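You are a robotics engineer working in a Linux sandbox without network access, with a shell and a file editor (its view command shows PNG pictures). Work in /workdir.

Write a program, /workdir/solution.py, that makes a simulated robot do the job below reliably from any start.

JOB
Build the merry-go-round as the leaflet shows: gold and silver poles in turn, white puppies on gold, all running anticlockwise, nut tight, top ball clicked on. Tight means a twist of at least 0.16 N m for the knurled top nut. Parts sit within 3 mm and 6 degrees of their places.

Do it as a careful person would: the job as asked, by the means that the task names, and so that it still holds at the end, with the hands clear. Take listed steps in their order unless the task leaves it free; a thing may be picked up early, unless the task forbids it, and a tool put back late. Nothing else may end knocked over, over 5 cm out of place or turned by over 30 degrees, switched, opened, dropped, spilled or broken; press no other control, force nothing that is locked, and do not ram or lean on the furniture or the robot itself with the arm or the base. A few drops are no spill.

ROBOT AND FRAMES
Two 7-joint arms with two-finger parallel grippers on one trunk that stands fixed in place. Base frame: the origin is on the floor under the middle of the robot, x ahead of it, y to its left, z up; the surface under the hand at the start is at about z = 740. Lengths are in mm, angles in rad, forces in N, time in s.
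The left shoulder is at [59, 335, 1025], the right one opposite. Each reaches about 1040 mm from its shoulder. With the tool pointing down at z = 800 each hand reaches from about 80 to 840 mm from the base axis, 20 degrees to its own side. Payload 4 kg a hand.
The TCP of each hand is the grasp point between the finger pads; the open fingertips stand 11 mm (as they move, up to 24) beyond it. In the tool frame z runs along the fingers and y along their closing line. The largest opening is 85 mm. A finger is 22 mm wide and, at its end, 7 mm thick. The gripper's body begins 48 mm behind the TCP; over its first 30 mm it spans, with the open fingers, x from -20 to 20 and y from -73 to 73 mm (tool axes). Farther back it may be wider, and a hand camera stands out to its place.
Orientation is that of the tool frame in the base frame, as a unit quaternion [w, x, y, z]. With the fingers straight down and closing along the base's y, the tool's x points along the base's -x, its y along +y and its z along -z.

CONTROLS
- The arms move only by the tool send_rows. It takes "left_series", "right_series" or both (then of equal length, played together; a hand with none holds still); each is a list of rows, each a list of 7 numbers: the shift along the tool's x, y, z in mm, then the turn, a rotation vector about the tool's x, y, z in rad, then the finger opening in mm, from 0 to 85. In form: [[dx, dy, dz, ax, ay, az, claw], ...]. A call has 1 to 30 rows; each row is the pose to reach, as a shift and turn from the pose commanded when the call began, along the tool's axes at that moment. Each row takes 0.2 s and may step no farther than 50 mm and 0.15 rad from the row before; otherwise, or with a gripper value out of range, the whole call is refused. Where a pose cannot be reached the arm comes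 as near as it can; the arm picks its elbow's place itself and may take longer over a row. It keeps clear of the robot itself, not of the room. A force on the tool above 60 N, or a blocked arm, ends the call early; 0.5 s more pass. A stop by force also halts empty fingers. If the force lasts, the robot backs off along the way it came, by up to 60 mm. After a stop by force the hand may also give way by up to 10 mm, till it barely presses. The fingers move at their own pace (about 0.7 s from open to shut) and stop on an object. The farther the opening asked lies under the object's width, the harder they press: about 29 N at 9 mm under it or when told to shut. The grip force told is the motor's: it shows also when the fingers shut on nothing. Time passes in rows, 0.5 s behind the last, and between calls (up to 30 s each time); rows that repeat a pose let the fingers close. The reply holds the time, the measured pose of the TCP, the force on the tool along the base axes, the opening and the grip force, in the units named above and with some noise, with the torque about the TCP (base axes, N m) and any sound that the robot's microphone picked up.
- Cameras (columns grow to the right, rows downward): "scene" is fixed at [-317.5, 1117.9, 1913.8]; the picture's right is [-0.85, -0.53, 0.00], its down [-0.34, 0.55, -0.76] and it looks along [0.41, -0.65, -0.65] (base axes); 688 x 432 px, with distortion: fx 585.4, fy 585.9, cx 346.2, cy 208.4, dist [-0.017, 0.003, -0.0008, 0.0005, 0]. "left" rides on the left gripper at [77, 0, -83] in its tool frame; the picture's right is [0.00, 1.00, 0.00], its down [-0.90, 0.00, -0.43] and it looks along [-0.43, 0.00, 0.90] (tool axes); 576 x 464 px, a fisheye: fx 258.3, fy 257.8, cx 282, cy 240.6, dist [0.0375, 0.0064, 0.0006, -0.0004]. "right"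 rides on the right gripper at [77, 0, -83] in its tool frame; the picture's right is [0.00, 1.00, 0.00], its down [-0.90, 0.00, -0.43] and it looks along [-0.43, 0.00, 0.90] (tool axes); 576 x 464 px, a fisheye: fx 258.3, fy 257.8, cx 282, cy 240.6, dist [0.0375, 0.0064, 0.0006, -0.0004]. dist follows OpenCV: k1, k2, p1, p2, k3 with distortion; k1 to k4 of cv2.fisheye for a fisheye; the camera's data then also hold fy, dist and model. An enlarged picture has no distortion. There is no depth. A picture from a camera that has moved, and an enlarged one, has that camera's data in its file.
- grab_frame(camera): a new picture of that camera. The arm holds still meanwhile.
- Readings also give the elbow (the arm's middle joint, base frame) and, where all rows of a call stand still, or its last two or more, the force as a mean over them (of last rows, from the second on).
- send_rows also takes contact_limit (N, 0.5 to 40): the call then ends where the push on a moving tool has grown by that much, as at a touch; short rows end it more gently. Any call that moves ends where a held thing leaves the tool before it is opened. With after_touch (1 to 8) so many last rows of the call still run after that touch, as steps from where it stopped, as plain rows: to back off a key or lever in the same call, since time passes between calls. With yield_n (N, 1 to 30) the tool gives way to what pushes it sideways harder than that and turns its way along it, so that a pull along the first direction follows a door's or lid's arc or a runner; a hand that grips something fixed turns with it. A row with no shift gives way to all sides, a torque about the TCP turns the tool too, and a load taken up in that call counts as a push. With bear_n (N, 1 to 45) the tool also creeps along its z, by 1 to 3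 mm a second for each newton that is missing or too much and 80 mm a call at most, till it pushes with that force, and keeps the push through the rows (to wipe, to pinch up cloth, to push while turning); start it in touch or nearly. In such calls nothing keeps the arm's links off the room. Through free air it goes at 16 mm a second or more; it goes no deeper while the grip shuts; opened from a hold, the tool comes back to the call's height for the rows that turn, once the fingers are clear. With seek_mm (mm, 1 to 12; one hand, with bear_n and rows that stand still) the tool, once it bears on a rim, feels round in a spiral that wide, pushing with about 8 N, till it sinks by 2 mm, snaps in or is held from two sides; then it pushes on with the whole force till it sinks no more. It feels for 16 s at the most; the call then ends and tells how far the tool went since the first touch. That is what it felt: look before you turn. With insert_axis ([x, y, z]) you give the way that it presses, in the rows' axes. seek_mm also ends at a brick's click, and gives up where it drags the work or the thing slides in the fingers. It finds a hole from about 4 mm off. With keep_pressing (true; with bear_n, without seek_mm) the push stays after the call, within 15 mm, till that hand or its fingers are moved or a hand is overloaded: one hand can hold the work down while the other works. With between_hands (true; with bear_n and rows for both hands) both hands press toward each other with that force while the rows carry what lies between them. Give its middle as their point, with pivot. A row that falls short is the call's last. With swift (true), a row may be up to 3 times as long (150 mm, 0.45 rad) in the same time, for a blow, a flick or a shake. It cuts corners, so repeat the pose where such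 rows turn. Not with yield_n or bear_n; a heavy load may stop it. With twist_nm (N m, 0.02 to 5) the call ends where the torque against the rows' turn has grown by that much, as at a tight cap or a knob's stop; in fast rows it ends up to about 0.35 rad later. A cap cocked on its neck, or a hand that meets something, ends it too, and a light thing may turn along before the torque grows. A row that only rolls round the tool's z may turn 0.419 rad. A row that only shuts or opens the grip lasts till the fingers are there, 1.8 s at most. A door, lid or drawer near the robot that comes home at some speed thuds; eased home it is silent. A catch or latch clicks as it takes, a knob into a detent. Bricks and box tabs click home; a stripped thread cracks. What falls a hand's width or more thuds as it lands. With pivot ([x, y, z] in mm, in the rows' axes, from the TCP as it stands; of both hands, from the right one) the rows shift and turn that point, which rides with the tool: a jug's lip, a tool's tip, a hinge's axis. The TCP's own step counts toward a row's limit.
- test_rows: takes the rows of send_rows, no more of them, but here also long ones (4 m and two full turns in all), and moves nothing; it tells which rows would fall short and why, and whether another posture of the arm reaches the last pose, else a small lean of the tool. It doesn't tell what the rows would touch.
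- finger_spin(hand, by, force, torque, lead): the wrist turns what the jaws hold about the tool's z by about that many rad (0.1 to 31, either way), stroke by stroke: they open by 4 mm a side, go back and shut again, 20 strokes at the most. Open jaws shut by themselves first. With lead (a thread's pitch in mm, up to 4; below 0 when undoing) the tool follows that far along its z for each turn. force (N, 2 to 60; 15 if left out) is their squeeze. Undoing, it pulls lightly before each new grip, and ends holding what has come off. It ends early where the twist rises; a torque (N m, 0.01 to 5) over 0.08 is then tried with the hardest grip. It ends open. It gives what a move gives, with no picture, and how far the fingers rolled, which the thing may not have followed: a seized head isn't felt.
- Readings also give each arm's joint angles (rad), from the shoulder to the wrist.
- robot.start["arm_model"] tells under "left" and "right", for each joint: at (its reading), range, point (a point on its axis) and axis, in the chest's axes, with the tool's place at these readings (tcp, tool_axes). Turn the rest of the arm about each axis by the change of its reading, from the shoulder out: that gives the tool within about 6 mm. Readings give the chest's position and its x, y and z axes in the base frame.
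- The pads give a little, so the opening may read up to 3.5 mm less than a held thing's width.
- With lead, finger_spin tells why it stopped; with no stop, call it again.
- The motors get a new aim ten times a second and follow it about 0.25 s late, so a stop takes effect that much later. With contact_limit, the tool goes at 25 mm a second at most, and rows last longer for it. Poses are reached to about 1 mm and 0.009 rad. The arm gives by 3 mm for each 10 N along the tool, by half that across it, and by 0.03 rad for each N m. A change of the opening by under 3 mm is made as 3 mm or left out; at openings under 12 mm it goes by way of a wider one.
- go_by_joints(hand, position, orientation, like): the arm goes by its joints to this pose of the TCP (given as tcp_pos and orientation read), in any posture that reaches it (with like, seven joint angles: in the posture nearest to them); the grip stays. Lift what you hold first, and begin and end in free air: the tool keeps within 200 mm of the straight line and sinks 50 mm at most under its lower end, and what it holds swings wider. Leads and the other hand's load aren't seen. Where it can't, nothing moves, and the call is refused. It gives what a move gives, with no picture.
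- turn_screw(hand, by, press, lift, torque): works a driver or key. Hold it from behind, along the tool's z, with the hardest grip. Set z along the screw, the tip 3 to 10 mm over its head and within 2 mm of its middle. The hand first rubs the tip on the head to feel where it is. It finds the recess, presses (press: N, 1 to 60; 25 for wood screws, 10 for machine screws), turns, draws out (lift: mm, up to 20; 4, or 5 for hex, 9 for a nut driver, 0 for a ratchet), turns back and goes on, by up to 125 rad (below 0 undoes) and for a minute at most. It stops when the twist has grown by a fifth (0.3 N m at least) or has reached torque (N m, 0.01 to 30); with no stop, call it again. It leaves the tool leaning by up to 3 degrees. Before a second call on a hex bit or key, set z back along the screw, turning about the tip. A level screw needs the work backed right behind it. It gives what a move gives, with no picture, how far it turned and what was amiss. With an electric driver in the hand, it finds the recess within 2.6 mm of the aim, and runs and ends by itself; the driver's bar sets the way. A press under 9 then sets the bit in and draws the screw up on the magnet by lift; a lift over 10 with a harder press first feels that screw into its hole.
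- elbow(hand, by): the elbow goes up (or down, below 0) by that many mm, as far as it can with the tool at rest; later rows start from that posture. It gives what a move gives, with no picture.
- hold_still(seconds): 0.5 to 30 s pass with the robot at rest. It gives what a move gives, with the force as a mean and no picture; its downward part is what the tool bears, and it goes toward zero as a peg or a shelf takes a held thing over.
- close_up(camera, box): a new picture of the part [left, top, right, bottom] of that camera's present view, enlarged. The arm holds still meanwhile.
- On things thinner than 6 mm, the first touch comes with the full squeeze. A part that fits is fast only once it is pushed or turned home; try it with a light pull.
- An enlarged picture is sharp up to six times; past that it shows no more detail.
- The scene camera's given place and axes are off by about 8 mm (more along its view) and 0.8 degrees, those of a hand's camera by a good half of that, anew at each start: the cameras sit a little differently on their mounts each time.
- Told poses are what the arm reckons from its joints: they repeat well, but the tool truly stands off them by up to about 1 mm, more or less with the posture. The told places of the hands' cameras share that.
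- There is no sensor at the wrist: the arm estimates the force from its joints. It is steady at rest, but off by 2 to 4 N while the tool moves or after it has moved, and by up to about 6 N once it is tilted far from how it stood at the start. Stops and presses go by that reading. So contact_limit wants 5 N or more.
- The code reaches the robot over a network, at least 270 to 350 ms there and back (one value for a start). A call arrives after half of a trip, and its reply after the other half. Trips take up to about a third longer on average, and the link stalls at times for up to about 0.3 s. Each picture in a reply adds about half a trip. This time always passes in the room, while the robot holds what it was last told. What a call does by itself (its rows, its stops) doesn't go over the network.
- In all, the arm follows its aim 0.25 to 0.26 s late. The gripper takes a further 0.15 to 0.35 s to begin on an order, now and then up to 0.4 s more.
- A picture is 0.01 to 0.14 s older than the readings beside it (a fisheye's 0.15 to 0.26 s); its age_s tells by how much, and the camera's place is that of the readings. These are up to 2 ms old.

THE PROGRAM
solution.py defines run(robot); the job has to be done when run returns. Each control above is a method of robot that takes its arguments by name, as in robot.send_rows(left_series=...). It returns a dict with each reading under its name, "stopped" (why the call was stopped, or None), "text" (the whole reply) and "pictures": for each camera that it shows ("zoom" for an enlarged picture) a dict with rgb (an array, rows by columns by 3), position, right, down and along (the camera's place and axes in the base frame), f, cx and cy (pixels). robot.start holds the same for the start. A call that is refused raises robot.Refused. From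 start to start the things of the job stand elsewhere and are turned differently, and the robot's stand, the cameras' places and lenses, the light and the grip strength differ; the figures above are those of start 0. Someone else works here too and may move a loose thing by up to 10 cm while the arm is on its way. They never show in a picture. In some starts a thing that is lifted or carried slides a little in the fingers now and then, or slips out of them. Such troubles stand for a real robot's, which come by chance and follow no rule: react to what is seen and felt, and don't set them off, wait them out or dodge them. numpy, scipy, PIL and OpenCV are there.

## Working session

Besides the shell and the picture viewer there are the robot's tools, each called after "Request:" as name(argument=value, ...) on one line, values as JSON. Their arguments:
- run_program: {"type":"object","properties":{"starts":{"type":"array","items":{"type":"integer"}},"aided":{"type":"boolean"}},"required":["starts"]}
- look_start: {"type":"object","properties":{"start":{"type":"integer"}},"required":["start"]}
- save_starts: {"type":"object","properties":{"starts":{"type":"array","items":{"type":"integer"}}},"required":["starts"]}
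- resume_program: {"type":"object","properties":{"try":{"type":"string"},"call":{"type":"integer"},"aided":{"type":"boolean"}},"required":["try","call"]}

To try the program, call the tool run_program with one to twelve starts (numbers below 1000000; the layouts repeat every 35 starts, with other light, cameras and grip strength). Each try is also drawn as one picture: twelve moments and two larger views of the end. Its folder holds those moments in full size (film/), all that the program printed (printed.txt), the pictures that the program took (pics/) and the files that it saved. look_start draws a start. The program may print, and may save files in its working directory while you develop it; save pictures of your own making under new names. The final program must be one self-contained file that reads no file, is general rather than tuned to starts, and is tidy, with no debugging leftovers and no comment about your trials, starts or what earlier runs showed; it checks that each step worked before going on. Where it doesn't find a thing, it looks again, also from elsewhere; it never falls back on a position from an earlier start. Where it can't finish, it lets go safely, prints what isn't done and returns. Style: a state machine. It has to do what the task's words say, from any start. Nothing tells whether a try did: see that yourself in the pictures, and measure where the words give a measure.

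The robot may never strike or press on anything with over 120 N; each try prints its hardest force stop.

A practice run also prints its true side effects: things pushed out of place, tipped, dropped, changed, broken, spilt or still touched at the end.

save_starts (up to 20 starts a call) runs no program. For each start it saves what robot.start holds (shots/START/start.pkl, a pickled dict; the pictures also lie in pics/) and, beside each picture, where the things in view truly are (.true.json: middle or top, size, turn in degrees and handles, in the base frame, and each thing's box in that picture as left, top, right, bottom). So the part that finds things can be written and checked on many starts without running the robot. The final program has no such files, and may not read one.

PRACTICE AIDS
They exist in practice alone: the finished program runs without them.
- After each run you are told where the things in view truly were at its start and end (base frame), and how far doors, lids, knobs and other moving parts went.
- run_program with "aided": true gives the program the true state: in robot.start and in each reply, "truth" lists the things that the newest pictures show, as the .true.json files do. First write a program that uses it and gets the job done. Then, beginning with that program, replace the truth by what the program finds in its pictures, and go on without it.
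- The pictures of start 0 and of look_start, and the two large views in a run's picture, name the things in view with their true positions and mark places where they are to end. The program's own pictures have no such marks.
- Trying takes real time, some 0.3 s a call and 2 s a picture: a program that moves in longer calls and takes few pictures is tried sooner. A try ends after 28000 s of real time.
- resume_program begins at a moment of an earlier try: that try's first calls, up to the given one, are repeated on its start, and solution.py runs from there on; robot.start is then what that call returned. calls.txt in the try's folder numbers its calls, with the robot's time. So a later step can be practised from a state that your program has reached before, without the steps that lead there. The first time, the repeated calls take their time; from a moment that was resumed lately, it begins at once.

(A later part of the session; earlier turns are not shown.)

```bash
cd /workdir; f(){ sed -n "$2,$3p" runs/$1/log.txt | sed -E 's/stopped=stopped in row ([0-9]+) \((left|right) hand\): the force on the tool changed by as much as was asked.*\{\} +/touch /' | cut -c1-175; }; f 049_start31 84 205 | grep -v "^\[.*\(recover\|done\)"; echo ......; f 049_start31 556 690
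```

```text
   loc#30 q=0.89 at [510.9  28.1 938.9] d=[-0.4  0.8  0.2] rot=[-0. -0. -0.] lean=0.0
   loc#31 q=0.60 at [510.9  28.1 941. ] d=[-0.4  0.8 -0.1] rot=[-0.  0. -0.] lean=0.0
[214 t=483 real=384] inspect drum
   meas#32 q=0.84 at [415.7 -73.9 761.2] d=[ 0.6 -2.3 -1.8] rot=[ 3.8  4.1 93.9] lean=90.0 true-[0.3 0.9 1.8]
[221 t=500 real=399] grasp drum
   pick right tilt 16 yaw 94 open 60 cost 2.49
   fit#33 q=0.82 at [415.5 -73.5 761.6] d=[-0.2  0.4  0.4] rot=[-0.  -0.   0.1] lean=90.0 true-[0.5 0.5 1.4]
[228 t=520 real=412] insert drum
   REFUSED go_by_joints it found no way there; nothing moved {'hand': 'right', 'position': [514.802, 16.04, 1020.0], 'orientation': [-0.493, 0.465, 0.642, 0.357], 'like': [-0.
  !! FORCED DOUBT drum
  !! insert: the drum does not lie in the fingers as it was taken
[232 t=538 real=432] set_down drum
  !! set_down: there is no room for the drum
[233 t=540 real=435] search drum
    moved: []
[253 t=571 real=473] aim drum
   REFUSED go_by_joints it found no way there; nothing moved {'hand': 'right', 'position': [472.595, -44.833, 908.72], 'orientation': [-0.315, 0.679, 0.41, 0.521], 'like': [-0
   REFUSED go_by_joints it found no way there; nothing moved {'hand': 'right', 'position': [710.968, -66.913, 946.282], 'orientation': [0.574, -0.443, 0.673, 0.147], 'like': [
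   REFUSED go_by_joints it found no way there; nothing moved {'hand': 'right', 'position': [564.396, -27.343, 960.0], 'orientation': [-0.315, 0.679, 0.41, 0.521], 'like': [0.3
   loc#34 q=0.83 at [511.4  27.9 939.6] d=[ 0.6 -0.1 -0.3] rot=[0. 0. 0.] lean=0.0
   loc#35 q=0.90 at [511.4  28.1 939.1] d=[ 0.6 -0.   0.4] rot=[-0.  0. -0.] lean=0.0
   loc#36 q=0.54 at [511.4  28.  941.2] d=[ 0.6 -0.   0. ] rot=[-0.  0.  0.] lean=0.0
[267 t=628 real=533] insert drum
   held#37 q=0.99 at [510.8  27.7 985.9] d=[ 0.3 -0.5 -1.2] rot=[0.5 0.2 0. ] lean=0.3 true-[ 0.2 -0.7  1.1]
   fit#38 q=0.00 at [511.4  28.1 939.1] d=[0. 0. 0.] rot=[0. 0. 0.] lean=0.0
   call 276 send_rows touch right: F=[0.0, 0.5, 0.4] w=45.2 p=[514.9, 16.6, 954.5]
   call 277 send_rows touch right: F=[0.3, 0.5, 0.1] w=45.2 p=[514.8, 16.4, 954.5]
   call 279 send_rows touch right: F=[-2.4, -0.4, -1.2] w=45.2 p=[515.4, 16.5, 954.6]
   call 280 send_rows touch right: F=[-2.5, -1.4, -0.7] w=45.2 p=[515.5, 16.4, 954.4]
   call 282 send_rows touch right: F=[-2.5, -3.0, -0.3] w=45.2 p=[515.2, 17.1, 954.4]
   call 283 send_rows touch right: F=[-2.6, -2.8, -0.7] w=45.2 p=[515.4, 17.1, 954.3]
   call 285 send_rows touch right: F=[-2.5, -2.3, -0.5] w=45.2 p=[514.7, 17.0, 954.6]
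   call 286 send_rows touch right: F=[-2.4, -1.6, 0.1] w=45.2 p=[514.8, 17.0, 954.6]
   call 288 send_rows touch right: F=[0.1, 0.5, -0.4] w=45.2 p=[515.1, 17.2, 954.3]
   call 289 send_rows touch right: F=[0.9, 0.3, -0.5] w=45.2 p=[515.1, 17.1, 954.3]
   call 291 send_rows touch right: F=[0.8, 0.8, -0.7] w=45.2 p=[515.1, 16.7, 954.4]
   call 292 send_rows touch right: F=[0.5, 1.1, -0.8] w=45.2 p=[515.0, 16.5, 954.3]
   call 294 send_rows touch right: F=[-0.6, 0.9, -1.8] w=45.2 p=[514.8, 16.3, 954.5]
   call 295 send_rows touch right: F=[-0.8, 0.2, -0.7] w=45.2 p=[514.7, 16.2, 954.5]
  !! insert: the drum sticks
[297 t=675 real=601] aim drum
   REFUSED go_by_joints it found no way there; nothing moved {'hand': 'right', 'position': [537.119, -43.933, 963.616], 'orientation': [0.542, -0.398, 0.688, 0.272], 'like': [
   REFUSED go_by_joints it found no way there; nothing moved {'hand': 'right', 'position': [473.077, -45.159, 960.0], 'orientation': [-0.313, 0.681, 0.412, 0.518], 'like': [-0
   loc#39 q=0.81 at [511.4  27.7 939.7] d=[-0.  -0.3 -0.3] rot=[ 0.  0. -0.] lean=0.0
   loc#40 q=0.67 at [511.4  27.8 938.9] d=[-0.  -0.3  0.2] rot=[-0.  0. -0.] lean=0.0
   loc#41 q=0.64 at [511.4  27.7 941. ] d=[ 0.  -0.4 -0.2] rot=[ 0.  0. -0.] lean=0.0
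[308 t=706 real=631] insert drum
   REFUSED go_by_joints it found no way there; nothing moved {'hand': 'right', 'position': [515.04, 16.177, 1020.0], 'orientation': [-0.49, 0.467, 0.645, 0.355], 'like': [-0.1
   REFUSED go_by_joints it found no way there; nothing moved {'hand': 'right', 'position': [560.68, 13.306, 1107.58], 'orientation': [0.593, -0.44, 0.526, 0.422], 'like': [-0.
   REFUSED go_by_joints it found no way there; nothing moved {'hand': 'right', 'position': [515.04, 16.177, 1020.0], 'orientation': [-0.49, 0.467, 0.645, 0.355], 'like': [-0.1
   held#42 q=0.97 at [511.3  27.4 987.4] d=[-0.  0.  0.] rot=[-0. -0. -0.] lean=0.2 true-[ 0.7 -0.4  1.6]
   fit#43 q=0.00 at [511.4  27.7 939.7] d=[0. 0. 0.] rot=[0. 0. 0.] lean=0.0
   call 320 send_rows touch right: F=[-0.1, 1.8, 0.3] w=45.2 p=[514.8, 16.0, 954.1]
   call 321 send_rows touch right: F=[0.6, 1.3, 0.4] w=45.2 p=[514.8, 16.1, 954.2]
   call 323 send_rows touch right: F=[-1.1, 0.3, -0.1] w=45.2 p=[515.1, 16.4, 954.3]
   call 324 send_rows touch right: F=[-1.3, -0.2, -0.3] w=45.2 p=[515.1, 16.5, 954.3]
   call 326 send_rows touch right: F=[-1.2, 0.1, 0.0] w=45.2 p=[515.2, 16.9, 954.0]
   call 327 send_rows touch right: F=[-1.6, -0.4, -0.2] w=45.2 p=[515.2, 16.7, 953.9]
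   call 329 send_rows touch right: F=[-1.5, 0.1, -0.7] w=45.2 p=[515.2, 16.7, 954.1]
   call 330 send_rows touch right: F=[-1.9, 0.2, -0.9] w=45.2 p=[515.2, 16.8, 954.1]
   call 332 send_rows touch right: F=[0.0, 0.8, -1.8] w=45.2 p=[514.9, 16.2, 954.1]
   call 333 send_rows touch right: F=[0.6, 0.6, -1.7] w=45.2 p=[514.9, 16.1, 954.1]
   call 335 send_rows touch right: F=[1.5, 2.3, -1.2] w=45.2 p=[515.0, 16.0, 954.0]
   call 336 send_rows touch right: F=[1.4, 2.1, -0.6] w=45.2 p=[515.0, 16.0, 954.0]
   call 338 send_rows touch right: F=[0.0, 1.2, -0.3] w=45.2 p=[515.0, 16.1, 954.0]
   call 339 send_rows touch right: F=[-0.1, 1.2, -0.1] w=45.2 p=[515.0, 16.1, 954.0]
  !! insert: the drum sticks
[341 t=770 real=716] search drum
    moved: []
[364 t=806 real=754] aim drum
   REFUSED go_by_joints it found no way there; nothing moved {'hand': 'right', 'position': [473.08, -45.48, 910.211], 'orientation': [-0.313, 0.681, 0.412, 0.518], 'like': [-0
   REFUSED go_by_joints it found no way there; nothing moved {'hand': 'right', 'position': [647.12, -312.527, 1083.597], 'orientation': [0.618, -0.18, 0.764, 0.056], 'like': [
   REFUSED go_by_joints it found no way there; nothing moved {'hand': 'right', 'position': [565.015, -27.603, 960.0], 'orientation': [-0.313, 0.681, 0.412, 0.518], 'like': [0.
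   loc#44 q=0.82 at [511.4  27.6 939.7] d=[-0.  -0.1 -0.2] rot=[ 0. -0. -0.] lean=0.0
   loc#45 q=0.74 at [511.4  27.6 938.7] d=[-0.  -0.1 -0.1] rot=[ 0.  0. -0.] lean=0.0
   loc#46 q=0.46 at [511.4  27.6 941.1] d=[-0.  -0.1 -0. ] rot=[ 0.  0. -0.] lean=0.0
[379 t=860 real=803] insert drum
   held#47 q=0.98 at [511.1  27.7 988.2] d=[-0.   0.   0.1] rot=[0. 0. 0.] lean=0.3 true-[-0.  -0.7  1.8]
   fit#48 q=0.00 at [511.4  27.6 939.7] d=[0. 0. 0.] rot=[0. 0. 0.] lean=0.0
   call 388 send_rows touch right: F=[0.6, 0.5, 0.2] w=45.2 p=[515.1, 16.2, 954.2]
   call 389 send_rows touch right: F=[0.7, 0.2, -0.3] w=45.2 p=[515.0, 16.1, 954.1]
   call 391 send_rows touch right: F=[-1.5, -0.4, -0.9] w=45.2 p=[515.1, 16.4, 954.2]
   call 392 send_rows touch right: F=[-1.9, -0.4, -1.1] w=45.2 p=[515.3, 16.5, 954.1]
   call 394 send_rows touch right: F=[-1.9, -0.7, -0.5] w=45.2 p=[515.3, 16.7, 954.0]
   call 395 send_rows touch right: F=[-1.5, -0.5, -0.8] w=45.2 p=[515.4, 16.7, 954.1]
   call 397 send_rows touch right: F=[-0.5, -0.1, 0.0] w=45.2 p=[515.2, 16.6, 953.8]
   call 398 send_rows touch right: F=[0.2, 0.0, 0.6] w=45.2 p=[515.1, 16.5, 953.8]
   call 400 send_rows touch right: F=[0.4, -0.4, 0.2] w=45.2 p=[514.4, 15.8, 953.9]
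   call 401 send_rows touch right: F=[0.6, -0.3, 0.5] w=45.2 p=[514.5, 15.8, 953.8]
   call 403 send_rows touch right: F=[2.5, 2.4, -0.8] w=45.2 p=[514.5, 16.0, 953.9]
   call 404 send_rows touch right: F=[2.7, 2.3, -0.4] w=45.2 p=[514.4, 16.0, 953.9]
   call 406 send_rows touch right: F=[0.3, 2.8, -0.4] w=45.2 p=[514.5, 15.9, 953.8]
   call 407 send_rows touch right: F=[0.5, 3.4, -0.4] w=45.2 p=[514.5, 16.0, 953.8]
  !! insert: the drum sticks
[409 t=907 real=869] aim drum
   REFUSED go_by_joints it found no way there; nothing moved {'hand': 'right', 'position': [518.236, -26.726, 994.952], 'orientation': [0.536, -0.4, 0.697, 0.257], 'like': [-0
   REFUSED go_by_joints it found no way there; nothing moved {'hand': 'right', 'position': [473.055, -45.615, 990.0], 'orientation': [-0.312, 0.681, 0.412, 0.518], 'like': [-0
   loc#49 q=0.76 at [511.6  28.3 939.6] d=[ 0.2  0.7 -0.3] rot=[ 0.  0. -0.] lean=0.0
   loc#50 q=0.80 at [511.6  28.4 939.1] d=[0.2 0.8 0.3] rot=[-0.  0.  0.] lean=0.0
   loc#51 q=0.57 at [511.6  28.3 941.2] d=[0.2 0.7 0. ] rot=[-0.  0. -0.] lean=0.0
[420 t=938 real=903] insert drum
   REFUSED go_by_joints it found no way there; nothing moved {'hand': 'right', 'position': [515.251, 16.777, 1020.0], 'orientation': [-0.489, 0.467, 0.645, 0.356], 'like': [-0
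   REFUSED go_by_joints it found no way there; nothing moved {'hand': 'right', 'position': [576.733, 10.737, 1110.704], 'orientation': [0.613, -0.421, 0.528, 0.409], 'like': [
   REFUSED go_by_joints it found no way there; nothing moved {'hand': 'right', 'position': [515.251, 16.777, 1020.0], 'orientation': [-0.489, 0.467, 0.645, 0.356], 'like': [-0
   held#52 q=0.98 at [512.4  28.3 987.7] d=[-0.   0.   0.2] rot=[0. 0. 0.] lean=0.3 true-[ 0.6 -0.3  1.3]
   fit#53 q=0.00 at [511.6  28.4 939.1] d=[0. 0. 0.] rot=[0. 0. 0.] lean=0.0
   call 432 send_rows touch right: F=[2.2, -0.3, -1.4] w=45.2 p=[514.6, 17.1, 953.3]
[433 t=975 real=941] release drum
[435 t=980 real=944] check drum
   loc#54 q=1.00 at [511.3  28.1 819. ] d=[-0.3 -0.3 -2.2] rot=[ 0.1 -0.1 -0.1] lean=0.1 true-[ 0.7 -0.1  3. ]
[436 t=980 real=945] next_step spacer
[436 t=980 real=945] choose spacer
[436 t=980 real=947] aim spacer
   loc#55 q=0.87 at [511.7  27.2 939.6] d=[ 0.1 -1.2 -0.4] rot=[ 0. -0.  0.] lean=0.0
   loc#56 q=0.94 at [511.8  27.2 938.8] d=[ 0.1 -1.2  0.1] rot=[ 0. -0. -0.] lean=0.0
   loc#57 q=0.63 at [511.8  27.4 941.1] d=[ 0.2 -1.1 -0. ] rot=[ 0. -0. -0.] lean=0.0
[443 t=995 real=956] inspect spacer
......
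[1164 t=2519 real=2619] choose brown puppy
[1164 t=2519 real=2621] inspect brown puppy
   meas#166 q=0.81 at [436.2 132.2 759.1] d=[-0.7 -1.4 13.1] rot=[31.7  3.1 -5.8] lean=87.0 true-[-0.5  0.2 -0.3]
[1171 t=2564 real=2735] next_step brown puppy
   truth leans [('g', -72, 0), ('s', -11, 0), ('g', 49, 0), ('s', -131, 0), ('g', 169, 0), ('s', 109, 0)] table 109.0 0
[1171 t=2564 real=2735] choose brown puppy
[1171 t=2564 real=2737] aim brown puppy
   loc#167 q=0.93 at [511.6  27.2 786. ] d=[-0.2 -0.4  0.1] rot=[ 0.  -0.2  0. ] lean=0.3 true-[0.3 0.8 0.3]
   loc#168 q=0.97 at [469.5 -20.9 784. ] d=[ 0.  -0.   0.8] rot=[-0.   0.3  0. ] lean=0.0 true-[ 0.6  0.9 -0. ]
[1178 t=2608 real=2767] inspect brown puppy
   meas#169 q=0.78 at [436.3 132.3 758.9] d=[ 0.1  0.1 -0.2] rot=[0.1 0.  0. ] lean=87.0 true-[-0.6  0.  -0. ]
[1185 t=2626 real=2797] grasp brown puppy
   pick left tilt 7 yaw -83 open 46.5 cost 15.94
   fit#170 q=0.80 at [436.3 132.1 759. ] d=[ 0.1 -0.2  0.1] rot=[-0. -0.  0.] lean=87.0 true-[-0.6  0.2 -0.1]
[1192 t=2657 real=2814] insert brown puppy
   REFUSED go_by_joints it found no way there; nothing moved {'hand': 'left', 'position': [436.615, -24.894, 990.0], 'orientation': [0.389, 0.385, 0.59, 0.593], 'like': [1.281
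   REFUSED go_by_joints it found no way there; nothing moved {'hand': 'left', 'position': [420.138, 166.763, 976.952], 'orientation': [-0.474, 0.723, -0.491, -0.107], 'like': 
  !! FORCED DOUBT brown puppy
  !! insert: the brown puppy does not lie in the fingers as it was taken
[1197 t=2678 real=2833] set_down brown puppy
  !! set_down: there is no room for the brown puppy
[1197 t=2678 real=2833] recover brown puppy
[1198 t=2680 real=2835] search brown puppy
    moved: []
[1210 t=2702 real=2891] aim brown puppy
   loc#171 q=0.93 at [512.6  27.9 786.3] d=[1.2 1.  0.4] rot=[-0.1  0.2 -0.1] lean=0.1 true-[-0.7  0.1 -0.2]
   loc#172 q=0.96 at [470.3 -20.2 784.5] d=[-0.  -0.   0.7] rot=[ 0.1 -0.1  0. ] lean=0.2 true-[-0.2  0.2 -0.5]
[1220 t=2754 real=2938] insert brown puppy
   held#173 q=0.85 at [453.5  -5.9 896.4] d=[ 0.  -0.4  1.1] rot=[ 0.4  0.  -0.5] lean=0.4 true-[ 0.2  0.3 -0.5]
   fit#174 q=1.00 at [470.1 -20.3 827.5] d=[-0.1 -0.1 -0. ] rot=[ 0. -0. -0.] lean=0.2 true-[-0.2  0.3 -0.5]
[1230 t=2783 real=2978] release brown puppy
   TWIST call 1231 send_rows release brown puppy ('gold', 6) at -74: (0.0, 0) -> (0.0, 4)
   TWIST call 1231 send_rows release brown puppy ('white', 6) at -74: (0.0, 0) -> (-1.0, 4)
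   TWIST call 1231 send_rows release brown puppy ('silver', 8) at -15: (1.0, 0) -> (0.0, 6)
   TWIST call 1231 send_rows release brown puppy ('brown', 0) at 111: (0.0, 0) -> (0.0, 4)
   TWIST call 1231 send_rows release brown puppy ('gold', 10) at 49: (0.0, 0) -> (0.0, 6)
   TWIST call 1231 send_rows release brown puppy ('white', 2) at 173: (0.0, 0) -> (0.0, 6)
   TWIST call 1231 send_rows release brown puppy ('silver', 4) at -129: (0.0, 0) -> (0.0, 7)
   TWIST call 1231 send_rows release brown puppy ('gold', 2) at 171: (0.0, 0) -> (0.0, 6)
   TWIST call 1231 send_rows release brown puppy ('white', 10) at 49: (0.0, 0) -> (0.0, 6)
   TWIST call 1231 send_rows release brown puppy ('silver', 0) at 111: (0.0, 0) -> (0.0, 4)
   TWIST call 1231 send_rows release brown puppy ('brown', 4) at -129: (0.0, 1) -> (0.0, 7)
   TWIST call 1232 send_rows release brown puppy ('white', 6) at -76: (-1.0, 4) -> (4.0, 3)
   TWIST call 1232 send_rows release brown puppy ('brown', 0) at 108: (0.0, 4) -> (1.0, 2)
   TWIST call 1232 send_rows release brown puppy ('gold', 10) at 46: (0.0, 6) -> (0.0, 0)
   TWIST call 1232 send_rows release brown puppy ('white', 2) at 167: (0.0, 6) -> (0.0, 4)
   TWIST call 1232 send_rows release brown puppy ('gold', 2) at 166: (0.0, 6) -> (0.0, 4)
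   TWIST call 1232 send_rows release brown puppy ('white', 10) at 46: (0.0, 6) -> (0.0, 0)
   TWIST call 1232 send_rows release brown puppy ('silver', 0) at 107: (0.0, 4) -> (0.0, 2)
[1232 t=2786 real=2989] check brown puppy
   loc#175 q=0.37 at [470.4 -20.1 782.9] d=[ 0.   0.  -0.9] rot=[-0.9 -0.  -1.5] lean=0.9 true-[ 54.9 -13.6  18.6]
   loc#176 q=0.21 at [470.4 -20.2 784.4] d=[ 0.  -0.   0.6] rot=[ 0.5  0.5 -0.3] lean=0.6 true-[ 54.6 -12.8  17. ]
  !! check: the brown puppy is not in its place
[1241 t=2810 real=3010] recover brown puppy
[1241 t=2810 real=3010] next_step brown puppy
   truth leans [('g', -77, 3), ('s', -18, 5), ('g', 46, 0), ('g', 166, 4), ('s', 107, 2)] table 105.0 0
[1241 t=2810 real=3010] choose brown puppy
[1241 t=2810 real=3015] inspect brown puppy
   meas#177 q=0.42 at [461.4 -23.2 806.2] d=[ -9.9  -2.2 -12.1] rot=[-95.9 -10.3 -63.6] lean=90.0 true-[ 64.7 -10.9  29.8]
  !! inspect: the brown puppy is not where it was
[1249 t=2832 real=3047] recover brown puppy
[1249 t=2832 real=3047] search brown puppy
    moved: [('base', [512, 27, 849], [513, 28, 849], 0), ('turntable', [513, 28, 786], [514, 29, 786], 0), ('bearing ring', [512, 27, 767], [513, 28, 767], 0), ('drum', [512, 
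[1281 t=2897 real=3133] next_step brown puppy
   truth leans [('g', -77, 3), ('s', -18, 5), ('g', 46, 0), ('g', 166, 4), ('s', 107, 2)] table 105.0 0
[1281 t=2897 real=3133] choose brown puppy
[1281 t=2897 real=3135] inspect brown puppy
   meas#178 q=0.77 at [493.2 -95.3 755.1] d=[-4.2  5.8  9.1] rot=[155.7  44.5  -6.5] lean=95.2 true-[ 0.2  1.6 -0.5]
[1288 t=2940 real=3245] next_step brown puppy
   truth leans [('g', -77, 3), ('s', -18, 5), ('g', 46, 0), ('g', 166, 4), ('s', 107, 2)] table 105.0 0
[1288 t=2940 real=3245] choose brown puppy
[1288 t=2940 real=3314] aim brown puppy
[1290 t=2976 real=3341] inspect brown puppy
   meas#179 q=0.77 at [493.3 -95.3 755.4] d=[0.  0.1 0.2] rot=[-0.3  0.1  0.1] lean=95.4 true-[ 0.2  1.5 -0.8]
[1296 t=2988 real=3371] grasp brown puppy
   pick left tilt 9 yaw 108 open 46.5 cost 8.95
   fit#180 q=0.77 at [492.9 -95.3 755.4] d=[-0.4 -0.1  0. ] rot=[-0. -0. -0.] lean=95.4 true-[ 0.6  1.6 -0.8]
[1303 t=3017 real=3396] insert brown puppy
   held#181 q=0.77 at [424.5 497.9 757.5] d=[0.8 0.4 0.7] rot=[-0.4 -0.3 -0. ] lean=89.8 true-[-0.   1.1 -0.4]
[1310 t=3031 real=3416] release brown puppy
[1312 t=3035 real=3419] next_step brown puppy
   truth leans [('g', -77, 3), ('s', -18, 5), ('g', 46, 0), ('g', 166, 4), ('s', 107, 2)] table 105.0 0
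[1312 t=3035 real=3419] choose brown puppy
[1312 t=3035 real=3453] inspect brown puppy
   meas#182 q=0.82 at [420.8 521.1 745.9] d=[ 0.8  1.1 -0.1] rot=[ 0.1  0.  -0.6] lean=90.0 true-[-0.3  0.   0.1]
[1319 t=3073 real=3483] grasp brown puppy
   pick left tilt 45 yaw -166 open 67.7 cost 4.04
   fit#183 q=0.83 at [420.8 521.  746. ] d=[-0.  -0.1  0.1] rot=[-0.  0.  0.] lean=90.0 true-[-0.3  0.1 -0. ]
[1327 t=3092 real=3500] insert brown puppy
   held#184 q=0.56 at [419.4 522.  783.9] d=[-0.5  0.4  0.2] rot=[0.2 0.  0. ] lean=0.6 true-[-1.7 -2.1  1.9]
   call 1333 send_rows touch left: F=[0.2, 0.2, 2.3] w=51.2 p=[419.5, 503.1, 790.3]
   call 1334 send_rows touch left: F=[0.8, 1.5, 2.8] w=51.2 p=[419.4, 503.3, 790.2]
[1334 t=3112 real=3530] release brown puppy
[1336 t=3115 real=3533] next_step brown puppy
   truth leans [('g', -77, 3), ('s', -18, 5), ('g', 46, 0), ('g', 166, 4), ('s', 107, 2)] table 105.0 0
[1336 t=3115 real=3533] choose brown puppy
[1336 t=3115 real=3535] aim brown puppy
   loc#185 q=0.91 at [511.1  27.2 786. ] d=[-2.5 -1.3 -0.4] rot=[-0.  -0.  -3.3] lean=0.1 true-[-0.1  0.8  0.1]
   loc#186 q=0.30 at [466.2 -18.3 783.1] d=[ 0.1  0.  -0.3] rot=[-0.2  0.7  0. ] lean=0.6 true-[ 58.6 -15.8   0.9]
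  !! aim: the silver pole does not stand in its socket
[1343 t=3127 real=3550] recover brown puppy
[1343 t=3127 real=3550] next_step brown puppy
   truth leans [('g', -77, 3), ('s', -18, 5), ('g', 46, 0), ('g', 166, 4), ('s', 107, 2)] table 105.0 0
[1343 t=3127 real=3550] choose brown puppy
[1343 t=3127 real=3552] aim brown puppy
   loc#187 q=0.95 at [511.   27.3 786. ] d=[-0.1  0.1 -0. ] rot=[0.  0.1 0. ] lean=0.1 true-[-0.   0.7  0.1]
   loc#188 q=0.31 at [466.1 -18.2 783.6] d=[0.1 0.  0.1] rot=[ 1.6  4.3 -0. ] lean=4.5 true-[ 56.8 -15.3   0.6]
  !! aim: the silver pole does not stand in its socket
[1349 t=3136 real=3565] recover brown puppy
[1349 t=3136 real=3565] search brown puppy
    moved: [('base', [513, 28, 849], [511, 27, 849], 0), ('turntable', [511, 27, 786], [509, 27, 786], 0), ('bearing ring', [513, 28, 767], [511, 27, 767], 0), ('drum', [513, 
[1380 t=3193 real=3675] next_step brown puppy
   truth leans [('g', -77, 3), ('s', -18, 5), ('g', 46, 0), ('g', 166, 4), ('s', 107, 2)] table 105.0 0
[1380 t=3193 real=3675] choose brown puppy
[1380 t=3193 real=3718] aim brown puppy
[1380 t=3193 real=3718] inspect brown puppy
   meas#189 q=0.81 at [424.5 548.6 746. ] d=[ 0.2 -0.5  0. ] rot=[0.1 0.1 5.7] lean=90.0 true-[-0.6  0.1 -0. ]
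[1388 t=3260 real=3771] grasp brown puppy
   pick left tilt 45 yaw 67 open 67.7 cost 5.37
   fit#190 q=0.84 at [424.5 548.4 746.1] d=[-0.1 -0.2  0. ] rot=[-0.  -0.   0.1] lean=90.0 true-[-0.5  0.3 -0.1]
[1396 t=3289 real=3795] insert brown puppy
   held#191 q=0.80 at [419.8 520.  779.8] d=[ 0.  -0.  -0.5] rot=[-0.1 -0.1 -0.1] lean=0.4 true-[ 0.8 -0.9 -1. ]
[1403 t=3305 real=3814] release brown puppy
[1405 t=3308 real=3817] next_step brown puppy
   truth leans [('g', -77, 3), ('s', -18, 5), ('g', 46, 0), ('g', 166, 4), ('s', 107, 2)] table 105.0 0
[1405 t=3308 real=3817] choose brown puppy
[1405 t=3308 real=3818] aim brown puppy
   loc#192 q=0.94 at [510.9  27.3 785.8] d=[ 1.5  0.5 -0.2] rot=[-0. -0.  0.] lean=0.1 true-[0.1 0.8 0.3]
   loc#193 q=0.34 at [466.  -18.2 782.5] d=[ 0.1  0.1 -0.8] rot=[-0.9  0.8  0. ] lean=1.2 true-[ 58.8 -16.2   1.6]
  !! aim: the silver pole does not stand in its socket
[1412 t=3321 real=3833] recover brown puppy
[1412 t=3321 real=3833] give_up brown puppy
  !! Not done: brown puppy (choose)
[1412 t=3321 real=3833] next_step brown puppy
   truth leans [('g', -77, 3), ('s', -18, 5), ('g', 46, 0), ('g', 166, 4), ('s', 107, 2)] table 105.0 0
```

```bash
cd /workdir; ls; ls dev | head -80; cmp solution.py dev/solution_v10.py && echo same; wc -l solution.py dev/src/*.py; ls runs | tail -20
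```

```text
dev
pics
runs
shots
solution.py
start0
__pycache__
build.py
cal1.py
cal2.py
col1.py
core0.py
corr7.pkl
dims.py
dims2.py
dims3.py
dv.py
ed.py
errs.py
ev.py
exp_ball.py
exp_drag.py
exp_twist.py
eye.py
eye2.py
grip1.py
harness.py
lib0.py
m1.png
m2.png
mont.py
ortho0.py
pl.py
prog.py
prog_old.py
seq.py
sf.py
showlog.py
sl.py
solution_v10.py
solution_v5.py
solution_v7.py
solution_v9.py
src
src_v10
src_v2
src_v3
src_v4
src_v5
src_v6
src_v7
src_v8
src_v9
stub.py
stub_doubt.py
stub_drop.py
summ.py
t1.py
t10.py
t11.py
t12.py
t13.py
t14.py
t15.py
t16.py
t17.py
t18.py
t19.py
t2.py
t20.py
t21.py
t22.py
t23.py
t24.py
t25.py
t26.py
t27.py
t28.py
t29.py
t3.py
t30.py
t31.py
t32.py
t33.py
t34.py
t35.py
same
  2462 solution.py
    15 dev/src/00_header.py
   295 dev/src/10_geometry.py
   126 dev/src/15_arm.py
   235 dev/src/20_parts.py
   272 dev/src/30_vision.py
   311 dev/src/50_hand.py
   209 dev/src/55_find.py
   231 dev/src/60_plan.py
   757 dev/src/70_job.py
  4913 total
046_start112
046_start114
046_start83
046_start86
047_start115
047_start116
047_start117
047_start118
047_start119
047_start121
048_start122
048_start123
048_start124
048_start125
048_start126
048_start127
049_start23
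049_start28
049_start31
049_start33
```

```bash
cd /workdir/dev; diff -ru src_v10 src
```

```text
diff -ru src_v10/20_parts.py src/20_parts.py
--- src_v10/20_parts.py	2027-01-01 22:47:50.333311446 +0000
+++ src/20_parts.py	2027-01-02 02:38:19.389879156 +0000
@@ -67,7 +67,7 @@
     for overlap, cost in ((4.5, 3), (2, 5)):
         grips += fallen_styles(53.7, [1.65, 0, 29.3], overlap, cost, turn(Z, np.pi / 2) @ half_turn)
         for roll in (np.pi / 2, -np.pi / 2):
-            grips += low_styles(35.6, [18.5, 0, 20.3], overlap, (0, 25, -25), cost, turn(X, roll) @ half_turn)
+            grips += low_styles(38.8, [18.5, 0, 19.6], overlap, (0, 25, -25), cost, turn(X, roll) @ half_turn)
             grips += low_styles(32.5, [-22, 0, 17.4], overlap, (0, 25, -25), cost + 2, turn(X, roll) @ half_turn)
     return grips
 
diff -ru src_v10/70_job.py src/70_job.py
--- src_v10/70_job.py	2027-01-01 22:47:50.333389007 +0000
+++ src/70_job.py	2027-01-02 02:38:19.391158188 +0000
@@ -1,7 +1,7 @@
 # ---------------------------------------------------------------- the job
 
 Step = namedtuple('Step', 'state part carrier seat entry grips', defaults=[0.0, None])
-PATIENCE, PITCH = 9, 1.25
+PATIENCE, REWORKS, PITCH, HANG = 9, 5, 1.25, 25.0
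 FEELERS = [0 * X] + [radius * flat(angle) for radius, count in ((2.4, 6), (4.6, 12)) for angle in np.arange(count) * 2 * np.pi / count]
 TWISTS = [(16, 0.25)] * 3 + [(4, 0.25)] + [(6, 0.19)] * 2
 LOOKOUTS = [(np.pi, 0.35, [(520, 390), (520, 130), (270, 130), (270, 390)]),
@@ -384,13 +384,15 @@
         hand.set_claw(0)
         if not -4.5 < hand.width - style.width < 2.5:
             raise Stuck(f'the fingers closed to {hand.width} mm on the {part.kind.name}')
-        part.fumbles.clear()
+        if self.setbacks < 2:
+            part.fumbles.clear()
         error = inverse(hand.T) @ tool
         hand.grip = pose(error[:3, 3] * [1, 0, 1], turn(Y, rotvec(error[:3, :3])[1])) @ inverse(tool) @ part.T @ flip
         hand.load, hand.held_width = part, hand.width
         self.origin, self.scene.snapped = (part.T, part.carrier), False
         part.put(None)
         hand.rise(40, 10)
+        part.fumbles.clear()
         return self.insert
 
     def descend(self, tool):
@@ -398,16 +400,15 @@
             raise Stuck('the fingers met something')
 
     def check_grip(self):
-        """Measures how the part lies in the fingers, and gives the picture that shows it."""
+        """Measures how the part lies in the fingers; gives the picture that shows it, or None if it is not made out."""
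         hand, part, style = self.hand, self.part, self.pick.style
         middle = part.shape.middle if part.shape.radius < 60 else style.point
         view = hand.look(carry(hand.T @ hand.grip, middle) - 6 * Z, min(part.shape.radius + 10, 60))
         view.screens = [(gripper(round(hand.width - 1.5)), view.tool)]
         T, quality = in_fingers(view, part.shape, hand.grip, style.point, self.scene.solids())
-        if quality > 0.35:
-            hand.grip = inverse(view.tool) @ T
-        elif self.step.carrier:
-            raise Stuck(f'the {part.kind.name} is not seen in the fingers')
+        if quality < self.demand - 0.2:
+            return None
+        hand.grip = inverse(view.tool) @ T
         view.screens = hand.bodies(view.tool)
         return view
 
@@ -445,7 +446,7 @@
         goal, step = self.tool_at(height), self.step
         for offset in FEELERS[1:8] if step.carrier else [0 * X]:
             short = self.lower(goal, 6 if step.carrier else 1.5, 9)
-            if short < (15 if not step.carrier else 7 if step.entry > 20 else 3.5):
+            if short < (15 + step.entry if not step.carrier else 7 if step.entry > 20 else 3.5):
                 return
             self.hand.glide(shifted(goal, 0.4 * offset + min(short + 4, max(short, step.entry - 4)) * Z), 2, 0)
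         raise Stuck(f'the {self.part.kind.name} sticks')
@@ -468,6 +469,10 @@
             aside[:2] = (carry(T, POLE_TOP * Z) - carry(carrier.T, POLE_TOP * Z))[:2]
         hand.travel(shifted(self.tool_at(entry + HOVER), aside), [self.tool_at(0)])
         view = self.check_grip()
+        if carrier and not view:
+            print(f'insert: the {part.kind.name} does not lie in the fingers as it was taken')
+            self.setbacks += 1
+            return self.set_down
         if carrier and not self.stands(view, carrier, target, T):
             raise self.missed(carrier)
         if not hand.reaches([self.tool_at(entry), self.tool_at(0)]):
@@ -615,7 +620,7 @@
         if not any(self.is_askew(puppy) for puppy in sorted(self.puppies, key=lambda puppy: -self.hand.arm.side * puppy.middle[1])):
             return self.advance()
         self.reworks += 1
-        if self.reworks > 3:
+        if self.reworks > REWORKS:
             print('Not done: a puppy still stands askew')
         else:
             self.steps[1:1] = self.rework
@@ -727,13 +732,13 @@
             table.shift_to(poses[np.argmax(merits)])
 
     def set_down(self):
-        """Puts a part that cannot be built in as it is held on a free place of the table."""
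+        """Puts a part that cannot be built in as it is held on a free place, from high enough in case it hangs low."""
         hand, part = self.hand, self.part
         held = hand.T @ hand.grip
         rest = max(part.kind.rests, key=lambda rest: rest[2, :3] @ held[2, :3] + 0.01 * np.trace(rest[:3, :3].T @ held[:3, :3]))
         for aside in self.asides(part, [rest]):
-            if plan_place(hand, part, self.pick.style.width, hand.grip, aside.seat, 0.0):
-                self.steps[:not self.step.carrier] = [aside]
+            if plan_place(hand, part, self.pick.style.width, hand.grip, aside.seat, HANG):
+                self.steps[:not self.step.carrier] = [aside._replace(entry=HANG)]
                 return self.insert
         raise Stuck(f'there is no room for the {part.kind.name}')
 
```

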